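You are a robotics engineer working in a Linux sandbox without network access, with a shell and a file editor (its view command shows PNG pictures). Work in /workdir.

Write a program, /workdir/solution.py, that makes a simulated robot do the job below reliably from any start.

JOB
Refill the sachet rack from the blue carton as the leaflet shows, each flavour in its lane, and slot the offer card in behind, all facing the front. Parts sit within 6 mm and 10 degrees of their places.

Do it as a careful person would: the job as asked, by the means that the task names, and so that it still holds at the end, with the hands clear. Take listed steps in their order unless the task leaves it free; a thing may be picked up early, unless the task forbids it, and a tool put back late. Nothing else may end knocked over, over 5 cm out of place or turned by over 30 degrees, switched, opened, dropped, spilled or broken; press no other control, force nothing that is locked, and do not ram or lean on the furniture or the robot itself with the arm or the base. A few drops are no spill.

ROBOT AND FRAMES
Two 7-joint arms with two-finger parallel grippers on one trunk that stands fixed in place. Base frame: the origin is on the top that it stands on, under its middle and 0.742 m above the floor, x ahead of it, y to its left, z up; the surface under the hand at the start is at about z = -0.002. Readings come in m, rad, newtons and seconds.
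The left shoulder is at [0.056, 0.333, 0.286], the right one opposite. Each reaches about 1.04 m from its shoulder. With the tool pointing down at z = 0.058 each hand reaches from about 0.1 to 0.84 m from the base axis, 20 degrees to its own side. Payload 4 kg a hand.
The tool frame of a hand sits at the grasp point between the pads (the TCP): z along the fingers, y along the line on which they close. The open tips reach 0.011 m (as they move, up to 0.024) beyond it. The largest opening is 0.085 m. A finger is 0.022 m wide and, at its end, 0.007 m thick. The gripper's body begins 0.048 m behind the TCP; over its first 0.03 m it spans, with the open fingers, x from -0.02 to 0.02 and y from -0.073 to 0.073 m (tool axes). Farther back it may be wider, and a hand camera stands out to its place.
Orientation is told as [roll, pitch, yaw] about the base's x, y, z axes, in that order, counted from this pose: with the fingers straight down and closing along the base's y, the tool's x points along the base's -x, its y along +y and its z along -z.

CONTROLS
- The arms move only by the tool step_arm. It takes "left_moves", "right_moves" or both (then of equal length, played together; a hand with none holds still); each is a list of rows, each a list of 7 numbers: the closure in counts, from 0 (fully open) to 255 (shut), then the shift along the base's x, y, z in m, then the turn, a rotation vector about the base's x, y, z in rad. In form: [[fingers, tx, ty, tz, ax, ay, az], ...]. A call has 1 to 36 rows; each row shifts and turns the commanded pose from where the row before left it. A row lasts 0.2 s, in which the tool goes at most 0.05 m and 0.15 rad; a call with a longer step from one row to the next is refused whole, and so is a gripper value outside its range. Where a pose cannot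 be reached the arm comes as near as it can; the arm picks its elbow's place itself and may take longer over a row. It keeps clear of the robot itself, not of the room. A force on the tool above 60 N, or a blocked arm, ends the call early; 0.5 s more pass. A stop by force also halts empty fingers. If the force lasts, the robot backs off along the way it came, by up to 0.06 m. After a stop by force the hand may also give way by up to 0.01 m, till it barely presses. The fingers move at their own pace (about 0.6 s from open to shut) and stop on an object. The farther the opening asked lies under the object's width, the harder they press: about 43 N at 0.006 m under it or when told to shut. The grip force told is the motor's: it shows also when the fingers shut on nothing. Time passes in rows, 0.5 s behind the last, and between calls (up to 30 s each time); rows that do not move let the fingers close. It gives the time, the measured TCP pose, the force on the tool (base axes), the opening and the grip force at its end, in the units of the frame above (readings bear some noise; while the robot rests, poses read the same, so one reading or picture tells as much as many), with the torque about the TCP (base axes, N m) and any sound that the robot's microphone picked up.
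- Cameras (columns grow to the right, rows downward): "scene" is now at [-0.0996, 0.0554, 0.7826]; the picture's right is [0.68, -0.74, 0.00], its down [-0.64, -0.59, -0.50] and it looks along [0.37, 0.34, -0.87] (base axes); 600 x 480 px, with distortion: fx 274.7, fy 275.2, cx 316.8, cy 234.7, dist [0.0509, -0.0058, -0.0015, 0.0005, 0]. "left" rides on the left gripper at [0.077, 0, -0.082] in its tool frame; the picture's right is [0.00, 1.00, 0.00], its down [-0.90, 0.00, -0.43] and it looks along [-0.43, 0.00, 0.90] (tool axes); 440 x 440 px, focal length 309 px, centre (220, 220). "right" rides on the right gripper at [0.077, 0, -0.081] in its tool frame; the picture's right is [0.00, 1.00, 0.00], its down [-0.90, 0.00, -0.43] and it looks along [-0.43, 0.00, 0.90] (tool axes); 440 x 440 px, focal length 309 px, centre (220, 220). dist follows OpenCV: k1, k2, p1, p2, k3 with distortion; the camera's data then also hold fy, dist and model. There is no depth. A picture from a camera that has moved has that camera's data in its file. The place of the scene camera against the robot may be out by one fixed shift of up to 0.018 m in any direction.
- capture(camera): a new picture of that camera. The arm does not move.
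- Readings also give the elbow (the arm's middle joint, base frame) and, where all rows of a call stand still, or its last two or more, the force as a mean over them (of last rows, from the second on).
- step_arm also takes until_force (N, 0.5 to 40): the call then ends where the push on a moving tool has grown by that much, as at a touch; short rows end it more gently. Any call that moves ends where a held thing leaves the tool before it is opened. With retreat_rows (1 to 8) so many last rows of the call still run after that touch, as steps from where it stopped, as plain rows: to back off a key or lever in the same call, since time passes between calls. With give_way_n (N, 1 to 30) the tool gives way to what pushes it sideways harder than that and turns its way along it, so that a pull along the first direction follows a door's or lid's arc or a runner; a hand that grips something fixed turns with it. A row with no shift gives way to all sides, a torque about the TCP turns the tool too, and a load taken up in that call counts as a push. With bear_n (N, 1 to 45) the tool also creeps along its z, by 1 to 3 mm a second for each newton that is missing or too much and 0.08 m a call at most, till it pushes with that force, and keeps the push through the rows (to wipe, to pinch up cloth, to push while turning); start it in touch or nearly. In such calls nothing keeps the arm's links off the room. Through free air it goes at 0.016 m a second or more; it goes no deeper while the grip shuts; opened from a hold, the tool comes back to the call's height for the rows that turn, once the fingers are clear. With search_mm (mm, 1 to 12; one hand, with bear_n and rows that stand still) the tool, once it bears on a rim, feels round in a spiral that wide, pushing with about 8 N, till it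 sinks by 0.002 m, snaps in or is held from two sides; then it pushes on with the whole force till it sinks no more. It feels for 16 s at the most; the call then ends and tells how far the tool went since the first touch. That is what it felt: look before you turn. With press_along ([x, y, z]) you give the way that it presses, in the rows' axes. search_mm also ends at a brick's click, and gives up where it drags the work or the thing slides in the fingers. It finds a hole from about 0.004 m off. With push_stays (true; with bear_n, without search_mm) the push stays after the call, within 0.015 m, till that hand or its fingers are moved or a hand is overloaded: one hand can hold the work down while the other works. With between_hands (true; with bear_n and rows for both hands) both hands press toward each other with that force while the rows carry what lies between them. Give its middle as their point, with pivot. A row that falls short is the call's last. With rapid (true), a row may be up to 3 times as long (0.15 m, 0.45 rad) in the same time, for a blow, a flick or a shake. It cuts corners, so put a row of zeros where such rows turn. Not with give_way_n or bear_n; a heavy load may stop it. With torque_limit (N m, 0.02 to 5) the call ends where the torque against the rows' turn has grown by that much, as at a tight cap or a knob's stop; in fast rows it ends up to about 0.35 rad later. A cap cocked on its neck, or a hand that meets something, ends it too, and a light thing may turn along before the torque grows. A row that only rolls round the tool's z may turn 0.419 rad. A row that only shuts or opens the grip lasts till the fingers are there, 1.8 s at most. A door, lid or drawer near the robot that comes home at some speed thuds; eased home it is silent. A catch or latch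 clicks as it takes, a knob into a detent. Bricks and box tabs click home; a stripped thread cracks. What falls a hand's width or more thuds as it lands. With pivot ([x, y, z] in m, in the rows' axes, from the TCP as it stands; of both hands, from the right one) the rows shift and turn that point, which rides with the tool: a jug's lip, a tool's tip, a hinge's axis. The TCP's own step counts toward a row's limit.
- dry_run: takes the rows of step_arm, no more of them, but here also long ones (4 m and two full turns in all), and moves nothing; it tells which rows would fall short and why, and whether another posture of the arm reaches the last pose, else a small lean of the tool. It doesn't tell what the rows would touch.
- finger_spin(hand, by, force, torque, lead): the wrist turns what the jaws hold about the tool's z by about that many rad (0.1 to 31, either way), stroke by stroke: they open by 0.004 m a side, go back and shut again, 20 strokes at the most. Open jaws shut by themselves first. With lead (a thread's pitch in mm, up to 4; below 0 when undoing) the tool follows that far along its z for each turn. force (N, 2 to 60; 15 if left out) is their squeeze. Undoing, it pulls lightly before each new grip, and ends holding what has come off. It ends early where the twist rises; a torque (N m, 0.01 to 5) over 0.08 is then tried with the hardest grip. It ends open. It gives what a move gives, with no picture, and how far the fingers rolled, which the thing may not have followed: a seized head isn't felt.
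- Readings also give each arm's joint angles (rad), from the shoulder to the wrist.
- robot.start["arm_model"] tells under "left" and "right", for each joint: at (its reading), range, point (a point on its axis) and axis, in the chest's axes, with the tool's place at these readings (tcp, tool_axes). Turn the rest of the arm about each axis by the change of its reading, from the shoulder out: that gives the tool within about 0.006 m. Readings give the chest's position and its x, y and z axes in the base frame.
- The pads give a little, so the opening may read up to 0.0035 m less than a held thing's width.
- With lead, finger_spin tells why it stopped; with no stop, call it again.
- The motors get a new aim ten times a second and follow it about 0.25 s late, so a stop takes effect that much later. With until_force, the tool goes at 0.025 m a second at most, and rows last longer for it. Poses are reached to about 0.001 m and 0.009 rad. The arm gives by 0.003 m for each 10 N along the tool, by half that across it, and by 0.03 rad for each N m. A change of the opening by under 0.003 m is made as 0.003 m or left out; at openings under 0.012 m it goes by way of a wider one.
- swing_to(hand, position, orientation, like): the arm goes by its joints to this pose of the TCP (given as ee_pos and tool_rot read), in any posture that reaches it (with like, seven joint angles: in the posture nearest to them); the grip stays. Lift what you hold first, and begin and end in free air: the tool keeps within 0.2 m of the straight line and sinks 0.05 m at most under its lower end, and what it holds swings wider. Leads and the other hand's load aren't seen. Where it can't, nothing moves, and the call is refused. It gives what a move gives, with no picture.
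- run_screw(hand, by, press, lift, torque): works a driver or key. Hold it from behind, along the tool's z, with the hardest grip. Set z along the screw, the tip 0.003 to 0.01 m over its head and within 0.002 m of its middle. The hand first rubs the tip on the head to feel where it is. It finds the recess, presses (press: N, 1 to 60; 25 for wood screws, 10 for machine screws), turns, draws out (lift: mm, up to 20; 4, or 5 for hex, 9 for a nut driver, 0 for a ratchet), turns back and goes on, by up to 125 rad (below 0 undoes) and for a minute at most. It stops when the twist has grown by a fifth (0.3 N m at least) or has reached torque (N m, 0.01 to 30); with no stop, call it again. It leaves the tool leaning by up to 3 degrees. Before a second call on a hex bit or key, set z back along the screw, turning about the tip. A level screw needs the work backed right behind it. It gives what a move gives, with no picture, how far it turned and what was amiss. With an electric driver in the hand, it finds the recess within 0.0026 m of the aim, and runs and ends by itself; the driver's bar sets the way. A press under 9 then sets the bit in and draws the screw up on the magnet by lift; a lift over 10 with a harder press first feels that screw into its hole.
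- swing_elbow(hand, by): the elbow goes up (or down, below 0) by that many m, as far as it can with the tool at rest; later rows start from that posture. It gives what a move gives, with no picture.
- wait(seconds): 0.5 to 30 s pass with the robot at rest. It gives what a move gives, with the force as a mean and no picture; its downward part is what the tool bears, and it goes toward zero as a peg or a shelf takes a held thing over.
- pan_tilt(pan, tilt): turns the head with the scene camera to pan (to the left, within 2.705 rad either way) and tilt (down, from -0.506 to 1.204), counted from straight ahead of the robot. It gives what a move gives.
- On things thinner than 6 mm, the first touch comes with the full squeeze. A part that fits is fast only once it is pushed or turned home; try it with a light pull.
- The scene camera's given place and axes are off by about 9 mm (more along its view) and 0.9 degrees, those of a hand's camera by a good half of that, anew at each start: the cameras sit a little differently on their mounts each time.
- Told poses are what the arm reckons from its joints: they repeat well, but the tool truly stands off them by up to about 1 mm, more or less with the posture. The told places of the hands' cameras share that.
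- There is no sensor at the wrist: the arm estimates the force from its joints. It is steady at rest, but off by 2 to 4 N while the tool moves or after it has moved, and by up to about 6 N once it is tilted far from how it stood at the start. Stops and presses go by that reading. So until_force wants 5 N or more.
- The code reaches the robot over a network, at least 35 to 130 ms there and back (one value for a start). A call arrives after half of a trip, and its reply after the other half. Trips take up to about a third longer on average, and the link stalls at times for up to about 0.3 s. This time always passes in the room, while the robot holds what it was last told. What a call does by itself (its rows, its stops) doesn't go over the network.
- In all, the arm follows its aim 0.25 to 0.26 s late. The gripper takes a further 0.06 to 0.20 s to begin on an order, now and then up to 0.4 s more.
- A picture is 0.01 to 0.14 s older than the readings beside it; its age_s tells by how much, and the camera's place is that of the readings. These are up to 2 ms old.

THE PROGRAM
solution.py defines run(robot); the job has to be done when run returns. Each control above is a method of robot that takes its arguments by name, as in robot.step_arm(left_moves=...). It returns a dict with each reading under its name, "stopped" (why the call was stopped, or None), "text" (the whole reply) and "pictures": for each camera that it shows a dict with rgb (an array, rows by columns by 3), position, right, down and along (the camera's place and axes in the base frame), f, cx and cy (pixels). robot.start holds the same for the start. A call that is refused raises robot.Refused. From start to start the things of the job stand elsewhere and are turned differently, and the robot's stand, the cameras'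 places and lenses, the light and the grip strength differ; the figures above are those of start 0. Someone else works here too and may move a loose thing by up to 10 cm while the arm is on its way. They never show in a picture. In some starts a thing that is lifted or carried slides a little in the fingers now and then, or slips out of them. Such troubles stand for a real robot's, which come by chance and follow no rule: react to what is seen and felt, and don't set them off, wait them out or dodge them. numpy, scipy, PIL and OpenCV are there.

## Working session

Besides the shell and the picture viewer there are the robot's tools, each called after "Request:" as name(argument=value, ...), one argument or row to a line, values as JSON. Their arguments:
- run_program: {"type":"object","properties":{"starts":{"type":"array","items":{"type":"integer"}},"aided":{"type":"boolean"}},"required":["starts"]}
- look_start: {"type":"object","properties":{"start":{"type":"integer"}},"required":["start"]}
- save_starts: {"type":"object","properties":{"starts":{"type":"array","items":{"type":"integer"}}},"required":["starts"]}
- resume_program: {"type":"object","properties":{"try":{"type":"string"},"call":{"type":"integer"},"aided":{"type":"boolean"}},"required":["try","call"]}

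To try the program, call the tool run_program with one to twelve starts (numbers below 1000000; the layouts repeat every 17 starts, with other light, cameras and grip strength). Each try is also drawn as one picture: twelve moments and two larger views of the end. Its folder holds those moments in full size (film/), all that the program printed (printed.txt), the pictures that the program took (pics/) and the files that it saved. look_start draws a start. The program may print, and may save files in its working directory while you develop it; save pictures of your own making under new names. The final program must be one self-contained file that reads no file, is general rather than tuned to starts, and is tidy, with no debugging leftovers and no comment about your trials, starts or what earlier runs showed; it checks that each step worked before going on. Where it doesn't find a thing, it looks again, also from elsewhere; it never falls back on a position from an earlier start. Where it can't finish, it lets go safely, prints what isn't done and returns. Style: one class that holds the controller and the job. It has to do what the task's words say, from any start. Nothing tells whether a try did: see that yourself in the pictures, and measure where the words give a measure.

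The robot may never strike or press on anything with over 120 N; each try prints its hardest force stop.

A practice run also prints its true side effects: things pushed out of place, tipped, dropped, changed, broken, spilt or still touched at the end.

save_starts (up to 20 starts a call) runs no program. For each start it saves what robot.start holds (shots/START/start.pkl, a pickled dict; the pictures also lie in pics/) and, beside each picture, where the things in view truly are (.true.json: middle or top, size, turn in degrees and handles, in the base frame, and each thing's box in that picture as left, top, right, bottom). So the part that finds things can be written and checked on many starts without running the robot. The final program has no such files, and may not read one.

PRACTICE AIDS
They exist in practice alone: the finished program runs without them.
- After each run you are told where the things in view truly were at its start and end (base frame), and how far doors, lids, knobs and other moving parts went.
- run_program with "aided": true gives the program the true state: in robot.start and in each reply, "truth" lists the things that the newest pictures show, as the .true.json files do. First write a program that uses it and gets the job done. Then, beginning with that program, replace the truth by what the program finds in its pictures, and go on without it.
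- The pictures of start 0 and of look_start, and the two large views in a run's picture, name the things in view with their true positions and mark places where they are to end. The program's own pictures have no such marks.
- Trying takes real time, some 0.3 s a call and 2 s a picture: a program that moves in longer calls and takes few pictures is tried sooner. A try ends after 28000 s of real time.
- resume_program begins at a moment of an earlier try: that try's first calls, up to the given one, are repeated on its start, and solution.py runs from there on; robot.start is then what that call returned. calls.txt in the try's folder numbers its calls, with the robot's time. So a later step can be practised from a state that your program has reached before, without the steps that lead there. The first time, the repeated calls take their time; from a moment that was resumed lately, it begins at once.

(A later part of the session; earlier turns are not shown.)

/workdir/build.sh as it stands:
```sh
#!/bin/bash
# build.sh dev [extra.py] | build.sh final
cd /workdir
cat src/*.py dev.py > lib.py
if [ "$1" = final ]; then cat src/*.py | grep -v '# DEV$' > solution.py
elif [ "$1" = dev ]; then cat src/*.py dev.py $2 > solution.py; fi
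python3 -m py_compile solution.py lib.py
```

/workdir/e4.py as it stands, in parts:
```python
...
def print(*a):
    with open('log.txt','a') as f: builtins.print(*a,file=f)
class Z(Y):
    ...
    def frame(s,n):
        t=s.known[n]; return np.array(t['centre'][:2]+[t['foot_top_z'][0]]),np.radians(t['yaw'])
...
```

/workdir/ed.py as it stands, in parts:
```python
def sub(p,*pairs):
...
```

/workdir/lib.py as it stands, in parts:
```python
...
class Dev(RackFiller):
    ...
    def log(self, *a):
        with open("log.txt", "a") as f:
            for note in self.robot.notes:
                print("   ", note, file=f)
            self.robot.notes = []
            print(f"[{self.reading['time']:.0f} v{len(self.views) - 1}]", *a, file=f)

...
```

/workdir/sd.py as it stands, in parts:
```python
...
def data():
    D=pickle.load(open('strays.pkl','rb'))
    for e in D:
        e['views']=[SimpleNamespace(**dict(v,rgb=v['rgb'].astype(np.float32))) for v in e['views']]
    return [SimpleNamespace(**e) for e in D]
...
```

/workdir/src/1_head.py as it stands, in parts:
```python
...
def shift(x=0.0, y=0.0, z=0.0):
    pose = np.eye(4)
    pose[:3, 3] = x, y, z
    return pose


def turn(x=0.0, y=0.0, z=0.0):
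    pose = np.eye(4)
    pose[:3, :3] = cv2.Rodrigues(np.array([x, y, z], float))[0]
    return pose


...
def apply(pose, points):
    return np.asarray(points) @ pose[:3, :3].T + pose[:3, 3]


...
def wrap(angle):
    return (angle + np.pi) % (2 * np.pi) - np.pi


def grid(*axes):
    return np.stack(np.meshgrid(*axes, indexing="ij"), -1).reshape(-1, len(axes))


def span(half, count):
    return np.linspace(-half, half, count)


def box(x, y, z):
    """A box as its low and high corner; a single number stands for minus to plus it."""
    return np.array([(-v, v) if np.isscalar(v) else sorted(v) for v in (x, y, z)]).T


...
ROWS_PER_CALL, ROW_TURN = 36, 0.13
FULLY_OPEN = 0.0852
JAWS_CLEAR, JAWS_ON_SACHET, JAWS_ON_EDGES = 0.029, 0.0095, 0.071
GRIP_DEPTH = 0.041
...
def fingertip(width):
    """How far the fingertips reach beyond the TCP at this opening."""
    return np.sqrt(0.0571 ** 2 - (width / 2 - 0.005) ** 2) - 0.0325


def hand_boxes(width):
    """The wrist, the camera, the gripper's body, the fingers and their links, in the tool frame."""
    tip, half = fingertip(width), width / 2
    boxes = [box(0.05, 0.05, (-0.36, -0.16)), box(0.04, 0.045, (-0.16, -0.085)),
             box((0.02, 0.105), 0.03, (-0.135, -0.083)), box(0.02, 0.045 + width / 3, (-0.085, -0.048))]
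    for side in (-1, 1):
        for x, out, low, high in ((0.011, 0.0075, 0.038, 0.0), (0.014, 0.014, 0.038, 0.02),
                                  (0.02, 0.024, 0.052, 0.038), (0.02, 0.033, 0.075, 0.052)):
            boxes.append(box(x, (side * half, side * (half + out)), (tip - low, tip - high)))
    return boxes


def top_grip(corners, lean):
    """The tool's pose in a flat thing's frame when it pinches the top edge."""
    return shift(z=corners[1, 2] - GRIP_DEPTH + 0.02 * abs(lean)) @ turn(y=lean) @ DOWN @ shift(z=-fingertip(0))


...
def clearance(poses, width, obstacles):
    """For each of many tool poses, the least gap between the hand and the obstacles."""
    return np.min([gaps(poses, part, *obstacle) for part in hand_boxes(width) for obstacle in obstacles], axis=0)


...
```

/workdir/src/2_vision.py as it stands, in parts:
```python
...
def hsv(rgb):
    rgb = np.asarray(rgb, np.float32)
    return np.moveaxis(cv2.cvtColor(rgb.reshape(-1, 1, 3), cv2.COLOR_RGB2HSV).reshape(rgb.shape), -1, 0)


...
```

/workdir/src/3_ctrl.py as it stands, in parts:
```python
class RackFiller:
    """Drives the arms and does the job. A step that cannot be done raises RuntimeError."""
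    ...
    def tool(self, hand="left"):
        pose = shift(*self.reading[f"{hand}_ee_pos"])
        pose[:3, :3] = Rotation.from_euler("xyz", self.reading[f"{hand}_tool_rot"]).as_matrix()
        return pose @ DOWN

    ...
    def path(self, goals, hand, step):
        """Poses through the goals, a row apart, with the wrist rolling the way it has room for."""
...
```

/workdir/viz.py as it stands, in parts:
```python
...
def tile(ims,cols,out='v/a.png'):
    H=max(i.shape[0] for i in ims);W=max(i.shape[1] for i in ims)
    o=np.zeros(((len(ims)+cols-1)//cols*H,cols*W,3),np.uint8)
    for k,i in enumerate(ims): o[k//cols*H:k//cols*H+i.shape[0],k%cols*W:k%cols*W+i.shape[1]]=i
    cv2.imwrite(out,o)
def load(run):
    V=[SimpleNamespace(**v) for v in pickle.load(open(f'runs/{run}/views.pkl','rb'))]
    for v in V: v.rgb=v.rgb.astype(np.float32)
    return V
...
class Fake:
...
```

```bash
cd /workdir && cat src/5_stray.py src/6_job.py; cat dev.py x_drop.py ed.py
```

```text
    # ------------------------------------------------------------ finding a sachet that slipped

    def slim_solids(self):
        """The known solids, with the sachets as thin as they are at the top."""
        return [(pose, corners * (1, 0.6, 1) if corners is SACHET else corners) for pose, corners in self.solids()]

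    def stray_views(self, frame):
        """Pictures from all round a level frame on the counter, kept off the wall behind the rack."""
        x, y, _ = apply(inv(self.things["rack"]), frame[:3, 3])
        centre = apply(self.things["rack"], [min(x, 0.08), np.clip(y, -0.15, 0.1), 0])
        frame = shift(*centre - frame[:3, 3]) @ frame
        return [self.look_from(frame, *vantage) for vantage in (
            ((0.1, 0.13, 0.3), 0, -0.35, 0.4), ((-0.04, 0.17, 0.3), 0, -0.5), ((-0.1, 0.03, 0.3),),
            ((-0.04, -0.17, 0.3), 0, 0.5), ((0.1, -0.08, 0.3), 0, 0.2, 0.4))]

    def spot_stray(self, views, flavour):
        """The pose of a sachet that is not accounted for, but for half turns; None if there is none."""
        lookalikes = [(self.things["rack"], LABELS)]
        for socket, item in self.standing.items():
            if item.kind in (flavour, "card"):
                lookalikes.append((self.pose_in(socket), grown(shape(item.kind), 0.003)))
            elif flavour == "corn":
                lookalikes.append((self.pose_in(socket), CRACKER))
        if "holder" in self.things:
            lookalikes.append((self.things["holder"], grown(HOLDER, 0.003)))
        evidence = [sachet_evidence(view, flavour, self.slim_solids(), lookalikes) for view in views]
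        cells = apply(self.things["rack"], grid(np.arange(-0.55, 0.35, 0.01), span(0.35, 71), np.arange(0.008, 0.22, 0.01)))
        backing = sum(votes(view, seen, cells) for view, seen in zip(views, evidence))
        pose, score = fit_stray(views, evidence, cells[np.argsort(-backing)[:300]], self.counter)
        self.log("EVENT stray", flavour, round(score, 2), np.round(apply(inv(self.things["rack"]), pose[:3, 3]), 3), self.check_loose(pose))  # DEV
        return pose if score > 0.05 else None

    def right_way_round(self, views, flavour, pose):
        """Of the four poses with this outline, the one whose faces look like the flavour's."""
        def mismatch(trial):
            faces = [face_colours(views, trial @ facing, self.solids()) for facing in FACINGS]
            errors = [abs(print_pattern(face) - known).sum(1).compressed()
                      for face, known in zip(faces, self.prints[flavour]) if face]
            return np.concatenate(errors + [np.full(40, UNSEEN_MISMATCH)]).mean()

        trials = [pose @ upending @ facing for upending in (np.eye(4), turn(y=np.pi)) for facing in FACINGS]
        self.log("EVENT faces", np.round(sorted(map(mismatch, trials)), 2), self.check_loose(min(trials, key=mismatch)))  # DEV
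        return min(trials, key=mismatch)

    def find_stray(self, flavour):
        """Search under the hand, then along the counter, and measure the sachet from close by."""
        rack = self.things["rack"]
        under_hand = apply(inv(rack), self.aim["left"][:3, 3])[:2]
        for x, y in (under_hand, (-0.3, 0), (-0.15, 0.1), (-0.15, -0.15), (0.08, 0)):
            views = self.stray_views(rack @ shift(x, y))
            for name in ("rack", "carton"):
                if not any(self.still_there(name, view) for view in views):
                    self.locate(name, self.things[name])
            pose = self.spot_stray(views, flavour)
            if pose is not None:
                local = inv(rack) @ pose
                yaw = np.arctan(-local[0, 1] / (local[1, 1] + 1e-9)) * norm(local[:2, 1])
                views += self.stray_views(rack @ shift(*local[:2, 3]) @ turn(z=yaw))
                pose = self.spot_stray(views, flavour)
            if pose is not None:
                return self.right_way_round(views, flavour, pose)
        raise RuntimeError(f"a {flavour} sachet slipped away and is nowhere to be seen")

    # ------------------------------------------------------------ handling

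    def best_grip(self, corners, stations):
        """The top pinch, leaning as little as it can, with which the arm reaches all the stations."""
        usual = stations[0][:3, 0] @ self.things["rack"][:3, 0] > 0
        options = []
        for lean, reverse in product(span(0.42, 15), (False, True)):
            grip = (HALF_TURN if reverse == usual else np.eye(4)) @ top_grip(corners, lean)
            margin = min(self.reach_margin(pose @ grip) for pose in stations)
            options.append((abs(lean) + 0.3 * reverse - 30 * min(margin, 0.012), grip))
        for cost, grip in sorted(options, key=lambda option: option[0])[:16]:
            if self.can_follow(*[pose @ grip for pose in stations]):
                self.log("grip", round(cost + 0.36, 2), np.round(grip[0, ::2], 2))  # DEV
                return grip
        raise RuntimeError("no grip reaches both the item and its place")

    def carry_route(self, start, target, corners):
        """An item's way from where it is: up, to a place with a view of the rack's end, then along its row."""
        rack = self.things["rack"]
        aside = apply(inv(rack), start[:3, 3])[0]
        end = np.copysign(0.14 + corners[1, 0], aside)
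        tops = [self.seat(other)[2, 3] + SACHET[1, 2] for other in SLOTS + POCKETS if other in self.standing
                and (other in SLOTS or abs(aside) < 0.16 or (other.y == target.y and (other.x - target.x) * end > 0))]
        level = max(tops + [self.counter + 0.125]) + 0.028 + corners[1, 2]
        outlook = rack @ shift(end, target.y + (0.045 if target == CARD_PLACE else 0))
        return [at_height(pose, level) for pose in (start, outlook, self.seat(target))]

    def pinch(self, kind, pose, grip, width):
        """Close in on an item from just before it and close the jaws; tells whether it is held."""
        self.move(pose @ grip, step=0.01, until_force=TOUCH_FORCE)
        if norm((self.tool() - pose @ grip)[:3, 3]) < 0.008:
            self.set_jaws(width)
            self.held = Item(kind, inv(self.aim["left"]) @ pose) if self.grips() else None
        self.log("pinch" if self.held else "EVENT no pinch", self.reading["left_gripper_width"], self.reading["left_grasp_force"], self.check_held())  # DEV
        return self.held is not None

    def still_held(self):
        if not self.grips():
            self.log("EVENT lost", np.round(apply(inv(self.things["rack"]), self.tool()[:3, 3]), 3)) if self.held else None  # DEV
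            self.held = None
        return self.held is not None

    def let_go(self):
        self.set_jaws(min(max(self.reading["left_gripper_width"] + 0.012, 0.02), FULLY_OPEN))
        self.held = None
        self.move(self.drawn_in(shift(z=0.07) @ self.aim["left"]), step=0.02)

    def pick(self, source, target):
        """Draw an item out of its socket with a grip that suits the target; tells whether it is held."""
        kind = self.standing[source].kind
        for found_anew in (False, True):
            stands = self.pose_in(source)
            route = self.carry_route(stands, target, shape(kind))
            grip = self.best_grip(shape(kind), [route[0], stands, *route, self.seat(target)])
            self.jaws["left"] = JAWS_CLEAR
            self.travel(shift(z=0.1) @ stands @ grip)
            if self.still_there(source.thing, self.look()) or found_anew:
                break
            self.locate(source.thing, self.things[source.thing])
        del self.standing[source]
        if self.pinch(kind, stands, grip, 0.0 if kind == "card" else JAWS_ON_SACHET):
            self.move(shift(z=source.depth + 0.005) @ stands @ grip, step=0.015)
        else:
            self.let_go()
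        return self.still_held()

    def stand_in(self, socket, offset):
        """Lower the held item into a socket and let go; off a rim, it tries again a little aside."""
        kind, in_tool = self.held
        foot, seated = [0, 0, shape(kind)[0, 2]], self.seat(socket)[2, 3]
        for x, y in CARD_RETRIES if kind == "card" else SACHET_RETRIES:
            goal = self.seat(socket) @ shift(x, y) @ offset
            self.move(at_height(goal, seated + socket.depth + 0.025) @ inv(in_tool), step=0.02)
            if not self.still_held():
                break
            self.log("above", self.check_held())  # DEV
            way = apply(goal, foot) - apply(self.tool() @ in_tool, foot) - [0, 0, 0.002]
            self.move(shift(*way) @ self.aim["left"], step=0.005, until_force=TOUCH_FORCE)
            short = (self.tool() @ in_tool)[2, 3] - seated
            self.log("lower", x, y, round(short, 4), self.check_held())  # DEV
            if self.still_held() and short < socket.depth - 0.015:
                self.let_go()
                self.standing[socket] = Item(kind, offset)
                return True
        return False

    def deliver(self, target):
        """Carry the held item to its place in the rack, if that has stayed; tells whether it went in."""
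        kind, in_tool = self.held
        *way, above = [pose @ inv(in_tool) for pose in self.carry_route(self.aim["left"] @ in_tool, target, shape(kind))]
        self.move(*way, step=0.03)
        self.unwind()
        if not (self.still_held() and self.still_there("rack", self.look())):
            return False
        self.move(above, step=0.03)
        return self.still_held() and self.stand_in(target, np.eye(4))

    def high_route(self, start, end, grip, corners):
        """The tool's way for taking an item up, over all the others, to above another pose."""
        top = max((pose @ shift(z=solid[1, 2]))[2, 3] for pose, solid in self.solids())
        return [self.drawn_in(at_height(pose, top + 0.03 + norm(corners[1])) @ grip) for pose in (start, end)]

    def put_away(self, socket, offset):
        """Carry the held item over all the others and stand it in a socket."""
        kind, in_tool = self.held
        route = self.high_route(self.aim["left"] @ in_tool, self.seat(socket) @ offset, inv(in_tool), shape(kind))
        self.move(*route, step=0.03)
        return self.still_held() and self.stand_in(socket, offset)

    def set_down(self):
        """Lower a held item till it rests on something, and let go."""
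        if self.still_held():
            self.move(at_height(self.aim["left"], self.counter + 0.03), step=0.005, until_force=TOUCH_FORCE)
            self.let_go()

    def rescue_plans(self, pose, target):
        """Ways to take a stray sachet and stand it in a free socket without touching anything, best first."""
        rack = self.things["rack"]
        obstacles = (self.slim_solids() + [(rack, COUNTER), (rack, WALL)]
                     + [(self.seat(pocket), POCKET_WALLS) for pocket in POCKETS])

        def costs(tools, opening):
            room = np.minimum(*(clearance(tools @ shift(z=-back), opening, obstacles) for back in (0, 0.05)))
            leaflet = clearance(tools, opening, [(rack, LEAFLET_ZONE)])
            reach = np.array([self.reach_margin(tool) if gap > -0.003 else -1 for tool, gap in zip(tools, room)])
            cost = tools[:, 2, 2] - 150 * np.minimum(room, 0.005) - 20 * np.minimum(reach, 0.02) - 10 * np.minimum(leaflet, 0)
            return np.where(reach > 0, cost, np.inf)

        free = [socket for socket in SLOTS + POCKETS
                if socket not in self.standing and (socket in SLOTS or socket.y == target.y)]
        plans = []
        for grips, opening, closing in all_round_grips():
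            grips = grips[clearance(grips, opening, [(np.eye(4), SACHET)]) > 0.003]
            taking = costs(pose @ grips, opening) + 10 * norm((grips @ shift(z=fingertip(closing) - 0.005))[:, :2, 3], axis=1)
            grips, taking = grips[np.isfinite(taking)], taking[np.isfinite(taking)]
            for socket, facing, spare in product(free, FACINGS, (0.005, 0.028)):
                total = taking + costs(self.seat(socket) @ shift(z=spare) @ facing @ grips, opening) + 10 * spare
                total -= 0.3 * (socket == target and facing[0, 0] > 0)
                plans += [(cost, grip, opening, closing, socket, shift(z=spare) @ facing)
                          for cost, grip in zip(total, grips) if np.isfinite(cost)]
        return [plan[1:] for plan in sorted(plans, key=lambda plan: plan[0])]

    def rescue(self, flavour, pose, target):
        """Take up a stray sachet and stand it in a free socket."""
        plans = self.rescue_plans(pose, target)
        # Neighbours in the list tend to fail alike, so the steps through it grow.
        for grip, opening, closing, socket, offset in (plans[i * i] for i in range(int(len(plans) ** 0.5))):
            before = pose @ grip @ shift(z=-0.06)
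            overhead = self.drawn_in(at_height(before, self.counter + 0.33))
            route = self.high_route(pose, self.seat(socket) @ offset, grip, SACHET)
            if self.can_follow(overhead, before, pose @ grip, *route, self.seat(socket) @ offset @ grip):
                break
        else:
            raise RuntimeError(f"a {flavour} sachet lies where the hand cannot take it")
        self.log("EVENT plan", len(plans), opening, np.round(np.degrees(np.arccos([-(pose @ grip)[2, 2], -(offset @ grip)[2, 2]]))), np.round((grip @ shift(z=fingertip(closing)))[:3, 3], 3), socket[:3], offset[0, 0], offset[2, 3])  # DEV
        self.jaws["left"] = opening
        self.travel(overhead)
        if self.move(before, until_force=TOUCH_FORCE) and self.pinch(flavour, pose, grip, closing):
            self.move(shift(z=0.05) @ self.aim["left"], step=0.01)
            if self.still_held() and self.put_away(socket, offset):
                del self.standing[socket]
            self.set_down()
        else:
            self.let_go()
        self.rise(0.33)

    # ------------------------------------------------------------ the job

    def wanted(self, target):
        return "card" if target == CARD_PLACE else self.lanes[target.x]

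    def is_done(self, socket):
        item = self.standing.get(socket)
        return item is not None and socket.thing == "rack" and item.kind == self.wanted(socket) and item.offset[0, 0] > 0

    def source_of(self, kind):
        """Where to take the next item from: a misplaced one first, then those that need the most room."""
        if kind == "card" and CARD_PLACE not in self.standing:
            self.find_card()
        sources = [socket for socket, item in self.standing.items() if item.kind == kind and not self.is_done(socket)]
        return min(sources, default=None, key=lambda socket: (
            socket.thing != "rack", self.standing[socket].offset[0, 0] > 0,
            -norm(self.seat(socket)[:3, 3] - self.shoulder["left"])))

    def confirm(self, target):
        """Look whether the item just let go stands in its place, and strike it off if it does not."""
        kind = self.wanted(target)
        if kind == "card":
            self.read_card(target, self.views_round(self.seat(target) @ shift(z=CARD[0, 2])))
        elif not self.sachet_stands(target, kind):
            del self.standing[target]
        return target in self.standing

    def fill(self, target):
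        kind = self.wanted(target)
        for _ in range(4):
            self.jaws["left"] = FULLY_OPEN
            source = self.source_of(kind)
            if source is None:
                raise RuntimeError(f"no {kind} is left to take")
            offset = self.standing[source].offset
            if not (self.pick(source, target) and self.deliver(target) and self.confirm(target)):
                if self.held and self.put_away(source, offset):
                    self.locate("rack", self.things["rack"])
                else:
                    self.set_down()
                    self.recover(kind, target)
            if self.is_done(target):
                return

    def recover(self, kind, target):
        """Find an item that got away and see to it that it stands in a socket again."""
        self.jaws["left"] = FULLY_OPEN
        if kind == "card":
            self.confirm(target)
            return
        for _ in range(5):
            pose = self.find_stray(kind)
            for socket, facing in product(SLOTS + POCKETS, FACINGS):
                seat = self.seat(socket) @ facing
                top_off = apply(inv(seat) @ pose, [0, 0, 0.05]) - [0, 0, 0.05]
                if socket not in self.standing and norm(top_off) < 0.009 and norm(turn_between(seat, pose)) < 0.2:
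                    self.log("EVENT stands", socket[:3], facing[0, 0])  # DEV
                    self.standing[socket] = Item(kind, facing)
                    return
            if "holder" not in self.things:
                self.find_card()
            self.rescue(kind, pose, target)
            self.jaws["left"] = FULLY_OPEN
        raise RuntimeError(f"a {kind} sachet could not be stood up again")

    def run(self):
        targets = POCKETS + [CARD_PLACE]
        troubles = (RuntimeError, self.robot.Refused)
        try:
            self.park_right_arm()
            self.survey()
            for target in targets:
                try:
                    self.fill(target)
                except troubles as trouble:
                    print(f"Skipping a place: {trouble}.")
                    self.log("SAY", trouble)  # DEV
                    self.set_down()
        except troubles as trouble:
            print(f"Giving up: {trouble}.")
            self.log("SAY", trouble)  # DEV
        with suppress(*troubles):
            self.rise(0.35)
        for target in targets:
            if not self.is_done(target):
                print(f"Not done: {describe(target)}.")


def run(robot):
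    RackFiller(robot).run()


# ================================================================ DEV wrapper (practice only)
import pickle, time, traceback
np.set_printoptions(legacy="1.25", suppress=True)


class Spy:
    def __init__(self, robot):
        self._r = robot
        self.start = robot.start
        self.Refused = robot.Refused
        self.truth = list(robot.start.get("truth") or [])
        self.known = {}
        self.notes = []
        self._note(robot.start)

    def _note(self, reply):
        if reply.get("truth") is not None:
            self.truth = reply["truth"]
            for t in self.truth:
                o = self.known.get(t["name"])
                if o and not t["name"].endswith(("sachet", "offer card")) and "yaw" in t and (
                        norm(np.subtract(o["centre"], t["centre"])) > .002 or abs(o["yaw"] - t["yaw"]) > 1):
                    self.notes.append(f"EVENT moved {t['name']} {o['centre']} {o['yaw']} -> {t['centre']} {t['yaw']}")
                self.known[t["name"]] = t

    def __getattr__(self, name):
        f = getattr(self._r, name)

        def call(**k):
            reply = f(**k)
            self._note(reply)
            if name != "dry_run" and reply.get("stopped"):
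                self.notes.append(f"STOP {reply['stopped'][:60]} F {reply.get('left_force')}")
            if "sound" in reply.get("text", "") or "heard" in reply.get("text", ""):
                self.notes.append("SOUND " + " | ".join(l for l in reply["text"].splitlines() if "sound" in l or "heard" in l)[:150])
            return reply
        return call


TRUE_NAMES = {"rack": "sachet rack", "carton": "blue refill carton", "holder": "card holder", "card": "offer card"}


class Dev(RackFiller):
    def __init__(self, robot):
        self.views = []
        super().__init__(Spy(robot))

    def log(self, *a):
        with open("log.txt", "a") as f:
            for note in self.robot.notes:
                print("   ", note, file=f)
            self.robot.notes = []
            print(f"[{self.reading['time']:.0f} v{len(self.views) - 1}]", *a, file=f)

    def check(self, name, pose):
        t = self.robot.known.get(TRUE_NAMES[name])
        if not t:
            return ""
        c = np.array(t["centre"])
        if name != "card":
            c[2] = t["foot_top_z"][0]
        e = np.degrees(wrap(2 * (np.arctan2(pose[1, 0], pose[0, 0]) - np.radians(t["yaw"]))) / 2)
        return f"err {np.round(-apply(inv(pose), c) * 1e3, 1)} yaw {e:.2f}"

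    def check_loose(self, pose):
        T = [t for t in self.robot.truth if t["name"].endswith(("sachet", "offer card"))]
        if not T:
            return ""
        t = min(T, key=lambda t: norm(t["centre"] - pose[:3, 3]))
        e = np.degrees(wrap(np.radians(t["yaw"]) - np.arctan2(pose[1, 0], pose[0, 0])))
        return f"{t['name'][:4]} true-est {np.round(apply(inv(pose), t['centre']) * 1e3, 1)} yaw {e:.1f} tilt {t['tilt']}/{np.degrees(np.arccos(np.clip(pose[2, 2], -1, 1))):.0f}"

    def check_held(self):
        return self.check_loose(self.tool() @ self.held.offset) if self.held else ""

    def look(self, *a, **k):
        view = super().look(*a, **k)
        self.views.append(dict(vars(view), rgb=view.rgb.astype(np.float16), truth=self.robot.truth, tool=self.tool(),
                               width=self.reading["left_gripper_width"],
                               state=pickle.loads(pickle.dumps({k: ({tuple(a): tuple(b) for a, b in v.items()} if k == "standing" else tuple(v) if k == "held" and v else v) for k, v in vars(self).items() if k not in ("robot", "views", "reading") and not callable(v)}))))
        return view


def run(robot):
    dev = Dev(robot)
    try:
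        EXPERIMENT(dev) if "EXPERIMENT" in globals() else dev.run()
    except Exception:
        dev.log("TRACE", *[l.strip() for l in traceback.format_exc().splitlines() if "^" not in l and "~" not in l][-7:])
    dev.log("END cpu", round(time.process_time(), 1))
    with open("views.pkl", "wb") as f:
        pickle.dump(dev.views, f)


def with_drops(dev, count=3, among=9, card=False):
    """Practice only: lets go of the held thing at a random moment of some carries."""
    rng = np.random.default_rng(int(abs(np.sum(dev.robot.start["pictures"]["scene"]["rgb"], dtype=np.int64))) % 99991)
    plan = {9} if card else {int(rng.integers(3)) * 3 + lane for lane in rng.permutation(3)[:count]}
    state = dict(n=-1, held=None)
    real = dev.move

    def move(*goals, **k):
        carrying = dev.held is not None and k.get("step") == 0.03
        if carrying and dev.held is not state["held"]:
            state["held"] = dev.held
            state["n"] = state["target"]
            state["leg"] = int(rng.random() < 0.35)
        if carrying and state["n"] in plan:
            state["leg"] -= 1
            if state["leg"] < 0:
                plan.discard(state["n"])
                rows = dev.rows(dev.path(goals, "left", 0.03), "left")
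                shut = rows[0][0]
                rows = rows[:int(rng.integers(min(3, len(rows)), len(rows) + 1))]
                for row in rows[-3:]:
                    row[0] = 180
                rows += [[180, 0, 0, 0, 0, 0, 0]] * 2 + [[shut, 0, 0, 0, 0, 0, 0]] * 3
                for i in range(0, len(rows), 36):
                    dev.reading = dev.robot.step_arm(left_moves=rows[i:i + 36])
                dev.aim["left"] = dev.tool()
                return False
        return real(*goals, **k)
    fill = dev.fill

    def fill_(target):
        state["target"] = (POCKETS + [CARD_PLACE]).index(target)
        return fill(target)
    dev.fill = fill_
    dev.move = move


def EXPERIMENT(dev):
    with_drops(dev)
    dev.run()
def sub(p,*pairs):
    s=open(p).read()
    for a,b in pairs:
        if isinstance(a,tuple):
            i=s.index(a[0]); j=s.index(a[1],i) if a[1] else len(s); s=s[:i]+b+s[j:]
        else:
            assert a in s,(p,a); s=s.replace(a,b)
    open(p,'w').write(s)
```

```bash
cd /workdir && cp -r src src_old2 && python3 - <<'E'
from ed import sub
sub('src/1_head.py',
(('def hand_boxes(width):','def top_grip'),'''def gripper_boxes(width):
    """The gripper's body, the fingers and their links, in the tool frame."""
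    tip, half = fingertip(width), width / 2
    boxes = [box(0.02, 0.045 + width / 3, (-0.085, -0.048))]
    for side in (-1, 1):
        for x, out, low, high in ((0.011, 0.0075, 0.038, 0.0), (0.014, 0.014, 0.038, 0.02),
                                  (0.02, 0.024, 0.052, 0.038), (0.02, 0.033, 0.075, 0.052)):
            boxes.append(box(x, (side * half, side * (half + out)), (tip - low, tip - high)))
    return boxes


'''),
('for part in hand_boxes(width) for obstacle','for part in WRIST + gripper_boxes(width) for obstacle'),
('FULLY_OPEN = 0.0852\n','WRIST = [box(0.05, 0.05, (-0.36, -0.16)), box(0.04, 0.045, (-0.16, -0.085)),\n         box((0.02, 0.105), 0.03, (-0.135, -0.083))]        # with the camera, in the tool frame\nFULLY_OPEN = 0.0852\n'))
sub('src/4_look.py',('hand_boxes(','gripper_boxes('))
E
grep -n "def hand_boxes" -A12 src_old1/1_head.py; ./build.sh final; grep -n "self.log\|check" solution.py | head; cat summ.py; cat kin.py
```

```text
177:def hand_boxes(width):
178-    """The fingers, their links and the gripper's body, in the tool frame."""
179-    tip, half = fingertip(width), width / 2
180-    boxes = [box(0.02, 0.045 + width / 3, (-0.08, -0.048))]
181-    for side in (-1, 1):
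182-        for x, out, low, high in ((0.011, 0.0075, 0.038, 0.0), (0.014, 0.014, 0.038, 0.02),
183-                                  (0.02, 0.024, 0.052, 0.038), (0.02, 0.033, 0.075, 0.052)):
184-            boxes.append(box(x, (side * half, side * (half + out)), (tip - low, tip - high)))
185-    return boxes
186-
187-
188-def top_grip(corners, lean):
189-    """The tool's pose in a flat thing's frame when it pinches the top edge."""
import sys,glob,re
for d in sorted(glob.glob(f'runs/{sys.argv[1]}_start*'),key=lambda d:int(d.split('start')[1])):
    L=open(d+'/log.txt').read().splitlines()
    cal=[l for l in L if 'calibrated' in l]
    placed=[l for l in L if ' placed ' in l]
    num=lambda l:[float(x) for x in re.search(r'true-est \[(.*?)\]',l).group(1).split()]
    slides=[round(num(l)[2]) for l in L if ' above ' in l and 'true-est' in l and abs(num(l)[2])>3.5]
    print('==',d[5:],L[-1][:12],'placed',len(placed),'worst',max([max(map(abs,num(l))) for l in placed if 'true-est' in l],default=0),'slides',slides,re.sub(' +',' ',' '.join(re.findall(r'err (\[.*?\])',cal[-1]))) if cal else '', 'cal',len(cal))
    for l in L:
        if any(k in l for k in ('EVENT','TRACE','SOUND','limit','SAY')) or re.search(r'lower (?!0 0 )',l) or ('short' in l and l.endswith('[]') and len(sys.argv)>2): print('   ',re.sub(' +',' ',l)[:260])
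from viz import *
S=pickle.load(open('shots/7/start.pkl','rb')); A=S['arm_model']['left']
def fk(q):
    T=np.eye(4)
    for a,at,p,ax in zip(q,A['at'],A['point'],A['axis']):
        T=T@shift(*p)@turn(*np.array(ax)*(a-at))@shift(*-np.array(p))
    E=shift(*A['tcp']); E[:3,:3]=np.array(A['tool_axes']).T
    return shift(*S['chest position'])@T@E
def ik(T,like):
    f=lambda q:np.r_[1000*(fk(q)-T)[:3,3],300*turn_between(fk(q),T),q-like]
    return least_squares(f,like).x
if __name__=='__main__':
    print(A['range'])
    for q in ([-1.859,-0.194,-1.834,2.292,-0.258,0.817,2.232],[-3.061,-0.84,-1.792,1.55,-0.902,1.194,0.333],[-1.227,0.661,-0.66,1.403,0.412,1.216,-0.396],[-1.77,-1.269,-0.805,2.475,-0.82,1.51,0.192],[-0.974,0.752,-0.661,1.274,0.283,1.515,-0.585],[-2.9,-.3,-2.6,1.9,-.1,.9,0]):
        q=np.array(q);T=fk(q); w=T[:3,3]-.31*T[:3,2]-[.056,.333,0]
        q2=ik(T,np.array([-np.arctan2(w[1],w[0]),.4,0,q[3],0,q[5],q[6]]))
        D=np.array([fk(q+(q2-q)*t)[:3,3]-T[:3,3] for t in np.linspace(0,1,21)])
        print(np.round(T[:3,3],2),np.round(q2,2),np.round(D.min(0),3),np.round(D.max(0),3))
```

Request:
run_program(
  starts=[38],
)

```text
start 38: the program ran to its end; ended at 348 s after 195 calls; force stops 0; side effects: none; picture: runs/018_start38/film.png
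truly, at the start (base frame, m): sachet rack middle [0.322, 0.37, 0.055], turned -131.0 degrees; corn cracker sachet middle [0.497, 0.66, 0.059], turned -140.0 degrees; lime biscuit sachet middle [0.431, 0.605, 0.059], turned -140.0 degrees; sea salt cracker sachet middle [0.522, 0.629, 0.059], turned 40.0 degrees; lime biscuit sachet middle [0.548, 0.599, 0.059], turned -140.0 degrees; corn cracker sachet middle [0.482, 0.544, 0.059], turned 40.0 degrees; sea salt cracker sachet middle [0.507, 0.513, 0.059], turned -140.0 degrees; sea salt cracker sachet middle [0.599, 0.537, 0.059], turned -140.0 degrees; corn cracker sachet middle [0.533, 0.482, 0.059], turned -140.0 degrees; lime biscuit sachet middle [0.625, 0.506, 0.059], turned 40.0 degrees; offer card middle [0.079, 0.193, 0.1], turned -149.0 degrees; plum cracker sachet middle [0.456, 0.574, 0.059], turned -140.0 degrees; plum cracker sachet middle [0.573, 0.568, 0.059], turned -140.0 degrees; blue refill carton middle [0.528, 0.556, 0.025], turned -140.0 degrees; sachet rack leaflet middle [0.515, 0.065, 0.126], turned -149.0 degrees
truly, at the end (base frame, m): sachet rack middle [0.322, 0.37, 0.055], turned -131.0 degrees; corn cracker sachet middle [0.313, 0.378, 0.105], turned -131.0 degrees; lime biscuit sachet middle [0.335, 0.473, 0.085], turned -131.0 degrees; sea salt cracker sachet middle [0.289, 0.283, 0.125], turned -131.0 degrees; lime biscuit sachet middle [0.369, 0.444, 0.105], turned -131.0 degrees; corn cracker sachet middle [0.347, 0.348, 0.125], turned -131.0 degrees; sea salt cracker sachet middle [0.22, 0.341, 0.085], turned -131.0 degrees; sea salt cracker sachet middle [0.255, 0.312, 0.105], turned -131.0 degrees; corn cracker sachet middle [0.278, 0.408, 0.085], turned -131.0 degrees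; lime biscuit sachet middle [0.404, 0.413, 0.125], turned -131.0 degrees; offer card middle [0.378, 0.321, 0.164], turned -131.0 degrees; plum cracker sachet middle [0.456, 0.574, 0.059], turned -140.0 degrees; sachet rack leaflet middle [0.515, 0.065, 0.126], turned -149.0 degrees; blue refill carton middle [0.528, 0.556, 0.025], turned -140.0 degrees; plum cracker sachet middle [0.573, 0.568, 0.059], turned -140.0 degrees
```

```bash
cd /workdir && cp solution.py fallback_final.py && cat t12.py sd.py loc.py viz.py | cut -c1-260
```

```text
from sd import *
D=data(); P=pickle.load(open('P.pkl','rb'))
def rect(views,pose,others):
    pts=apply(pose,face_points(-1,grid(span(0.9,24),span(0.93,40))))
    return [(np.ma.array(sample(v.rgb,project(v,pts)),mask=np.repeat(~in_sight(v,pts,others),3)),unit(pts.mean(0)-v.camera[:3,3])@pose[:3,1]) for v in views if unit(pts.mean(0)-v.camera[:3,3])@pose[:3,1]>0.2]
def pic(c):
    if not c: return np.zeros((120,72,3),np.uint8)
    m=np.ma.median(np.ma.stack([a for a,_ in c]),axis=0).filled(0).reshape(24,40,3).transpose(1,0,2)[::-1]
    return cv2.resize(np.clip(m*220,0,255).astype(np.uint8)[...,::-1],(72,120))
ims=[];R=[]
for n,(e,p) in enumerate(zip(D,P)):
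    if p is None: continue
    V=load(e.run[5:]); k=[i for i,v in enumerate(V) if v.state['lanes']][0]; d0=revive(V[k]); vs=V[k-9:k-5]
    for v in vs: v.camera=v.told@d0.mount
    T=[sum((rect(vs,d0.pose_in(s)@f,[(a,c*(1.05,.6,1.03) if c is SACHET else c) for a,c in d0.solids(but=s)]) for s,i in d0.standing.items() if i.kind==e.kind),[]) for f in FACINGS]
    d=revive(e.views[-1])
    tr=[p@u@f for u in (np.eye(4),turn(y=np.pi)) for f in FACINGS]
    p=min(tr,key=lambda q:abs(wrap(np.arctan2(q[1,0],q[0,0])-np.radians(e.t['yaw'])))+abs(np.arccos(q[2,2])-np.radians(e.t['tilt']))) if n in (4,8) else p
    F=[rect(e.views,p@f,d.slim_solids()) for f in FACINGS]
    R.append((n,e.kind,T,F))
    if n in (0,1,2,3,4,8,12,15,18,20,22,6):
        im=np.hstack([pic(c) for c in T+F]+[np.zeros((120,10,3),np.uint8)]); cv2.putText(im,str(n),(3,114),0,.5,(0,255,255)); ims.append(im)
tile(ims,4); pickle.dump(R,open('R.pkl','wb'))
from viz import *
def data():
    D=pickle.load(open('strays.pkl','rb'))
    for e in D:
        e['views']=[SimpleNamespace(**dict(v,rgb=v['rgb'].astype(np.float32))) for v in e['views']]
    return [SimpleNamespace(**e) for e in D]
def crop(im,view,c,r=70,sc=1):
    p=np.round(project(view,c)*sc).astype(int); r=int(r*sc)
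    return cv2.getRectSubPix(im,(2*r,2*r),(float(np.clip(p[0],0,im.shape[1])),float(np.clip(p[1],0,im.shape[0]))))
from sd import *
import time
def one(n):
    e=D[n]; V=load(e.run[5:]); d0=revive(V[13]); d0.log=lambda *a:None
    k=[i for i,v in enumerate(V) if v.state['lanes']][0]
    d0=revive(V[k]); d0.log=lambda *a:None; vs=V[k-9:k-5]
    for v in vs: v.camera=v.told@d0.mount
    assert d0.read_stock(vs)
    d=revive(e.views[-1]); d.prints=d0.prints; d.robot.truth=[e.t]; out=[]; d.log=lambda *a:out.append(a)
    p=d.spot_stray(e.views,e.kind)
    if p is not None: p=d.right_way_round(e.views,e.kind,p)
    msg=''
    if p is not None:
        tg=[q for q in POCKETS if q not in d.standing and d.lanes[q.x]==e.kind][0]
        t=time.time(); pl=d.rescue_plans(p,tg); msg=(len(pl),round(time.time()-t,1))
        if pl:
            grip,o,c,s,off=pl[0]; msg+=(o,np.round(np.degrees(np.arccos([-(p@grip)[2,2],-(off@grip)[2,2]]))),s.thing,s==tg,off[0,0],off[2,3])
    print(n,e.kind,out[0][2],*out[-1][1:],*msg,flush=True); return p
if __name__=='__main__':
    from multiprocessing import Pool
    D=data(); P=Pool(2).map(one,range(len(D)),1); pickle.dump(P,open('P.pkl','wb'))
from lib import *
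def img(view,sc=1):
    im=np.clip(np.asarray(view.rgb,np.float32)*200,0,255).astype(np.uint8)[...,::-1].copy()
    return cv2.resize(im,None,fx=sc,fy=sc,interpolation=cv2.INTER_CUBIC) if sc!=1 else im
def wire(im,view,pose,corners,col=(0,255,0),sc=1):
    c=grid(*corners.T); p=(project(view,apply(pose,c))+.5)*sc-.5
    for i in range(8):
        for b in (1,2,4):
            if i&b==0 and abs(p[[i,i|b]]).max()<5000: cv2.line(im,tuple(np.round(p[i]*16).astype(int)),tuple(np.round(p[i|b]*16).astype(int)),col,1,cv2.LINE_AA,4)
def tile(ims,cols,out='v/a.png'):
    H=max(i.shape[0] for i in ims);W=max(i.shape[1] for i in ims)
    o=np.zeros(((len(ims)+cols-1)//cols*H,cols*W,3),np.uint8)
    for k,i in enumerate(ims): o[k//cols*H:k//cols*H+i.shape[0],k%cols*W:k%cols*W+i.shape[1]]=i
    cv2.imwrite(out,o)
def load(run):
    V=[SimpleNamespace(**v) for v in pickle.load(open(f'runs/{run}/views.pkl','rb'))]
    for v in V: v.rgb=v.rgb.astype(np.float32)
    return V
import json
class Fake:
    Refused=Exception
    def __init__(s,k):
        s.start=pickle.load(open(f'shots/{k}/start.pkl','rb'))
        j=json.load(open(f'shots/{k}/pics/000_scene.true.json'))
        s.start['truth']=j['things'] if isinstance(j,dict) else j
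    def capture(s,camera): return {'pictures':s.start['pictures']}
def true_pose(view,name,V=None):
    for v in [view]+(V or []):
        for t in v.truth:
            if t['name']==TRUE_NAMES[name]:
                c=np.array(t['centre'])
                if name!='card': c[2]=t['foot_top_z'][0]
                return shift(*c)@turn(z=np.radians(t['yaw']))
def revive(view):
    d=Dev.__new__(Dev); vars(d).update(pickle.loads(pickle.dumps(view.state))); d.views=[]
    d.standing={Socket(*k):Item(*v) for k,v in d.standing.items()}; d.held=Item(*d.held) if d.held else None
    d.reading={'time':0}; d.robot=SimpleNamespace(truth=view.truth,known={t['name']:t for t in view.truth},notes=[])
    d.log=lambda *a: print(*a); return d
def show(run,idx,cols=3,sc=1,wires=True):
    V=load(run); ims=[]
    for i in idx:
        v=V[i]; im=img(v,sc)
        if wires:
            for n,p in v.state['things'].items():
                for s in MODELS[n].solids: wire(im,v,p,s,sc=sc)
        cv2.putText(im,str(i),(3,14),0,.5,(0,255,255)); ims.append(im)
    tile(ims,cols)
if __name__=='__main__':
    import sys
    show(sys.argv[1],eval(sys.argv[2]),int(sys.argv[3]),float(sys.argv[4]),len(sys.argv)<6)
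```

```bash
cd /workdir && cat > t13.py <<'E'
from viz import *
R=pickle.load(open('R.pkl','rb'))
def pic(c):
    if not c: return None
    m=np.ma.median(np.ma.stack([a for a,_ in c]),axis=0)
    if m.count()<300: return None
    m=m.filled(0).reshape(24,40,3).transpose(1,0,2)[::-1]
    return cv2.resize(np.clip(m*220,0,255).astype(np.uint8)[...,::-1],(72,120),interpolation=cv2.INTER_NEAREST)
ims=[]
for kind in ('corn','lime','sea salt'):
  for side in (0,1):
    for n,k,T,F in R:
        if k==kind:
            im=pic(F[side])
            if im is not None:
                im=np.hstack([im,np.zeros((120,4,3),np.uint8)]); cv2.putText(im,f"{n}{'fb'[side]}",(3,114),0,.4,(0,255,255)); ims.append(im)
tile(ims,12)
E
python3 t13.py
```

```text
(no output)
```

View /workdir/v/a.png

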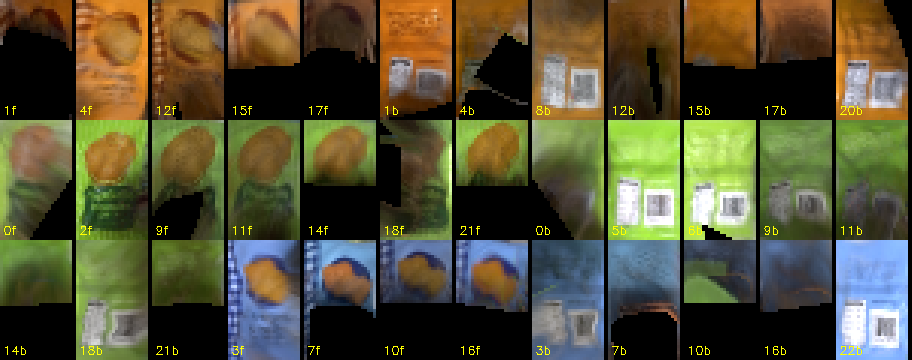

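```bash
cd /workdir && cat > t14.py <<'E'
from viz import *
R=pickle.load(open('R.pkl','rb'))
flat=grid(span(0.9,24),span(0.93,40))
x,z=flat.T
cr=np.hypot((x-0.15)/0.58,(z-0.38)/0.36)<1
lb=(abs(abs(x)-0.42)<0.32)&(abs(z+0.42)<0.3)
def like(cols,side):
    if not cols: return 0
    m=np.ma.median(np.ma.stack(cols),axis=0); seen=~np.ma.getmaskarray(m)[:,0]
    if seen.sum()<30: return 0
    h,s,v=hsv(m.data[seen])
    f,mask,eps=(-np.log(abs(wrap(np.radians(h-45)))+0.1),cr,0.1) if side==0 else (-s,lb,0.07)
    c=np.cov(f,mask[seen]); return c[0,1]/np.sqrt((c[0,0]+eps**2)*(c[1,1]+0.01))*np.sqrt(seen.mean())
for n,k,T,F in R:
    F=[[a for a,c in f if c>0.25] for f in F]
    up=[[a[::-1] for a in f] for f in F]
    S=[like(A[0],0)+like(A[1],1) for A in (F,F[::-1],up,up[::-1])]
    print(n,k,np.round(S,2),'OK' if np.argmax(S)==0 else 'WRONG',round(S[0]-max(S[1:]),2))
E
python3 t14.py
```

```text
0 lime [ 0.65 -0.03 -0.32  0.25] OK 0.4
1 corn [ 0.54  0.18 -0.25 -0.51] OK 0.36
2 lime [ 0.6   0.35 -0.35 -0.26] OK 0.25
3 sea salt [ 1.43 -0.14 -0.51  0.23] OK 1.2
4 corn [ 0.62  0.07 -0.19 -0.05] OK 0.55
5 lime [ 0.76  0.23 -0.26 -0.61] OK 0.53
6 lime [ 0.73  0.21 -0.24 -0.59] OK 0.52
7 sea salt [ 0.49 -0.18 -0.2   0.23] OK 0.26
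8 corn [ 0.73  0.22 -0.32 -0.57] OK 0.51
9 lime [ 1.18 -0.06 -0.09 -0.01] OK 1.19
10 sea salt [ 0.54  0.08  0.02 -0.22] OK 0.46
11 lime [ 1.23  0.22 -0.46 -0.63] OK 1.02
12 corn [ 0.74 -0.02 -0.36  0.13] OK 0.61
14 lime [0.39 0.03 0.11 0.1 ] OK 0.28
15 corn [ 0.25  0.08 -0.19  0.03] OK 0.17
16 sea salt [ 0.51  0.01 -0.08  0.04] OK 0.47
17 corn [ 0.26 -0.05 -0.15 -0.03] OK 0.29
18 lime [ 1.01 -0.15  0.01  0.39] OK 0.62
20 corn [ 0.69  0.24 -0.31 -0.6 ] OK 0.45
21 lime [ 0.41  0.06 -0.04 -0.19] OK 0.35
22 sea salt [ 0.71 -0.   -0.26  0.02] OK 0.69
```

```bash
cd /workdir && cat > t15.py <<'E'
from viz import *
for k in range(17):
    f=Fake(k); d=RackFiller(f); T={t['name']:t for t in f.start['truth']}
    r=T['sachet rack']; rack=shift(*r['centre'][:2])@turn(z=np.radians(r['yaw']))
    l=T.get('sachet rack leaflet'); o=d.tool('right')[:3,3]-d.shoulder['right']
    ll=d.tool('left')[:3,3]-d.tool('right')[:3,3]
    print(k,r['centre'][:2],r['yaw'],'leaf',l and (l['centre'][:2],l['yaw']),'R',np.round(d.tool('right')[:3,3],2),round(np.degrees(np.arctan2(o[1],o[0]))),'y of shoulder/wrist',np.round(apply(inv(rack),[d.shoulder['right'],[.27,-.08,0],[.33,-.05,0]])[:,1],2))
print(f.start['arm_model']['right']['range'],f.start['arm_model']['left']['range'])
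E
python3 t15.py; python3 - <<'E'
import sys; sys.path.insert(0,'/workdir')
import os; os.chdir('/workdir')
from viz import *
tile([cv2.resize(cv2.imread(f'shots/{k}/pics/000_scene.png'),None,fx=.62,fy=.62,interpolation=cv2.INTER_AREA) for k in (0,1,3,6,9,12)],3)
E
```

```text
0 [0.339, 0.402] -123.0 leaf ([0.596, 0.181], -124.0) R [0.37 0.05 0.35] 50 y of shoulder/wrist [0.16 0.2  0.24]
1 [0.296, 0.449] -138.0 leaf ([0.611, 0.242], -111.0) R [0.37 0.06 0.31] 51 y of shoulder/wrist [0.42 0.38 0.39]
2 [0.349, 0.399] -125.0 leaf ([0.58, 0.178], -120.0) R [0.37 0.05 0.31] 51 y of shoulder/wrist [0.18 0.21 0.24]
3 [0.437, 0.376] -138.0 leaf ([0.521, 0.016], -128.0) R [0.37 0.07 0.27] 52 y of shoulder/wrist [0.27 0.23 0.24]
4 [0.322, 0.37] -131.0 leaf ([0.515, 0.065], -149.0) R [0.37 0.04 0.29] 49 y of shoulder/wrist [0.26 0.26 0.28]
5 [0.33, 0.409] -130.0 leaf ([0.537, 0.112], -110.0) R [0.38 0.03 0.33] 48 y of shoulder/wrist [0.27 0.27 0.3 ]
6 [0.326, 0.354] -136.0 leaf ([0.557, 0.136], -125.0) R [0.37 0.04 0.32] 49 y of shoulder/wrist [0.31 0.27 0.29]
7 [0.304, 0.375] -117.0 leaf ([0.525, 0.179], -124.0) R [0.37 0.06 0.33] 51 y of shoulder/wrist [0.1  0.18 0.22]
8 [0.326, 0.389] -152.0 leaf ([0.567, 0.141], -147.0) R [0.38 0.02 0.3 ] 48 y of shoulder/wrist [0.51 0.39 0.39]
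9 [0.267, 0.464] -133.0 leaf ([0.575, 0.245], -128.0) R [0.37 0.03 0.35] 49 y of shoulder/wrist [0.39 0.37 0.4 ]
10 [0.429, 0.331] -155.0 leaf ([0.601, 0.111], -129.0) R [0.38 0.   0.29] 46 y of shoulder/wrist [0.44 0.31 0.3 ]
11 [0.358, 0.355] -139.0 leaf ([0.466, 0.054], -128.0) R [0.38 0.01 0.27] 47 y of shoulder/wrist [0.32 0.27 0.29]
12 [0.336, 0.339] -134.0 leaf ([0.598, 0.077], -153.0) R [0.37 0.06 0.29] 51 y of shoulder/wrist [0.27 0.24 0.27]
13 [0.394, 0.296] -139.0 leaf ([0.555, 0.076], -147.0) R [0.37 0.04 0.27] 50 y of shoulder/wrist [0.25 0.2  0.22]
14 [0.362, 0.332] -143.0 leaf ([0.583, 0.116], -135.0) R [0.38 0.02 0.29] 48 y of shoulder/wrist [0.35 0.27 0.29]
15 [0.36, 0.352] -128.0 leaf ([0.634, 0.169], -122.0) R [0.38 0.02 0.33] 48 y of shoulder/wrist [0.18 0.2  0.22]
16 [0.303, 0.397] -117.0 leaf ([0.651, 0.259], -141.0) R [0.37 0.06 0.33] 52 y of shoulder/wrist [0.11 0.19 0.23]
[[-3.05433, 3.05433], [-2.19911, 2.19911], [-3.05433, 3.05433], [0.03491, 2.53073], [-3.05433, 3.05433], [-2.04204, 2.04204], [-3.05433, 3.05433]] [[-3.05433, 3.05433], [-2.19911, 2.19911], [-3.05433, 3.05433], [0.03491, 2.53073], [-3.05433, 3.05433], [-2.04204, 2.04204], [-3.05433, 3.05433]]
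```

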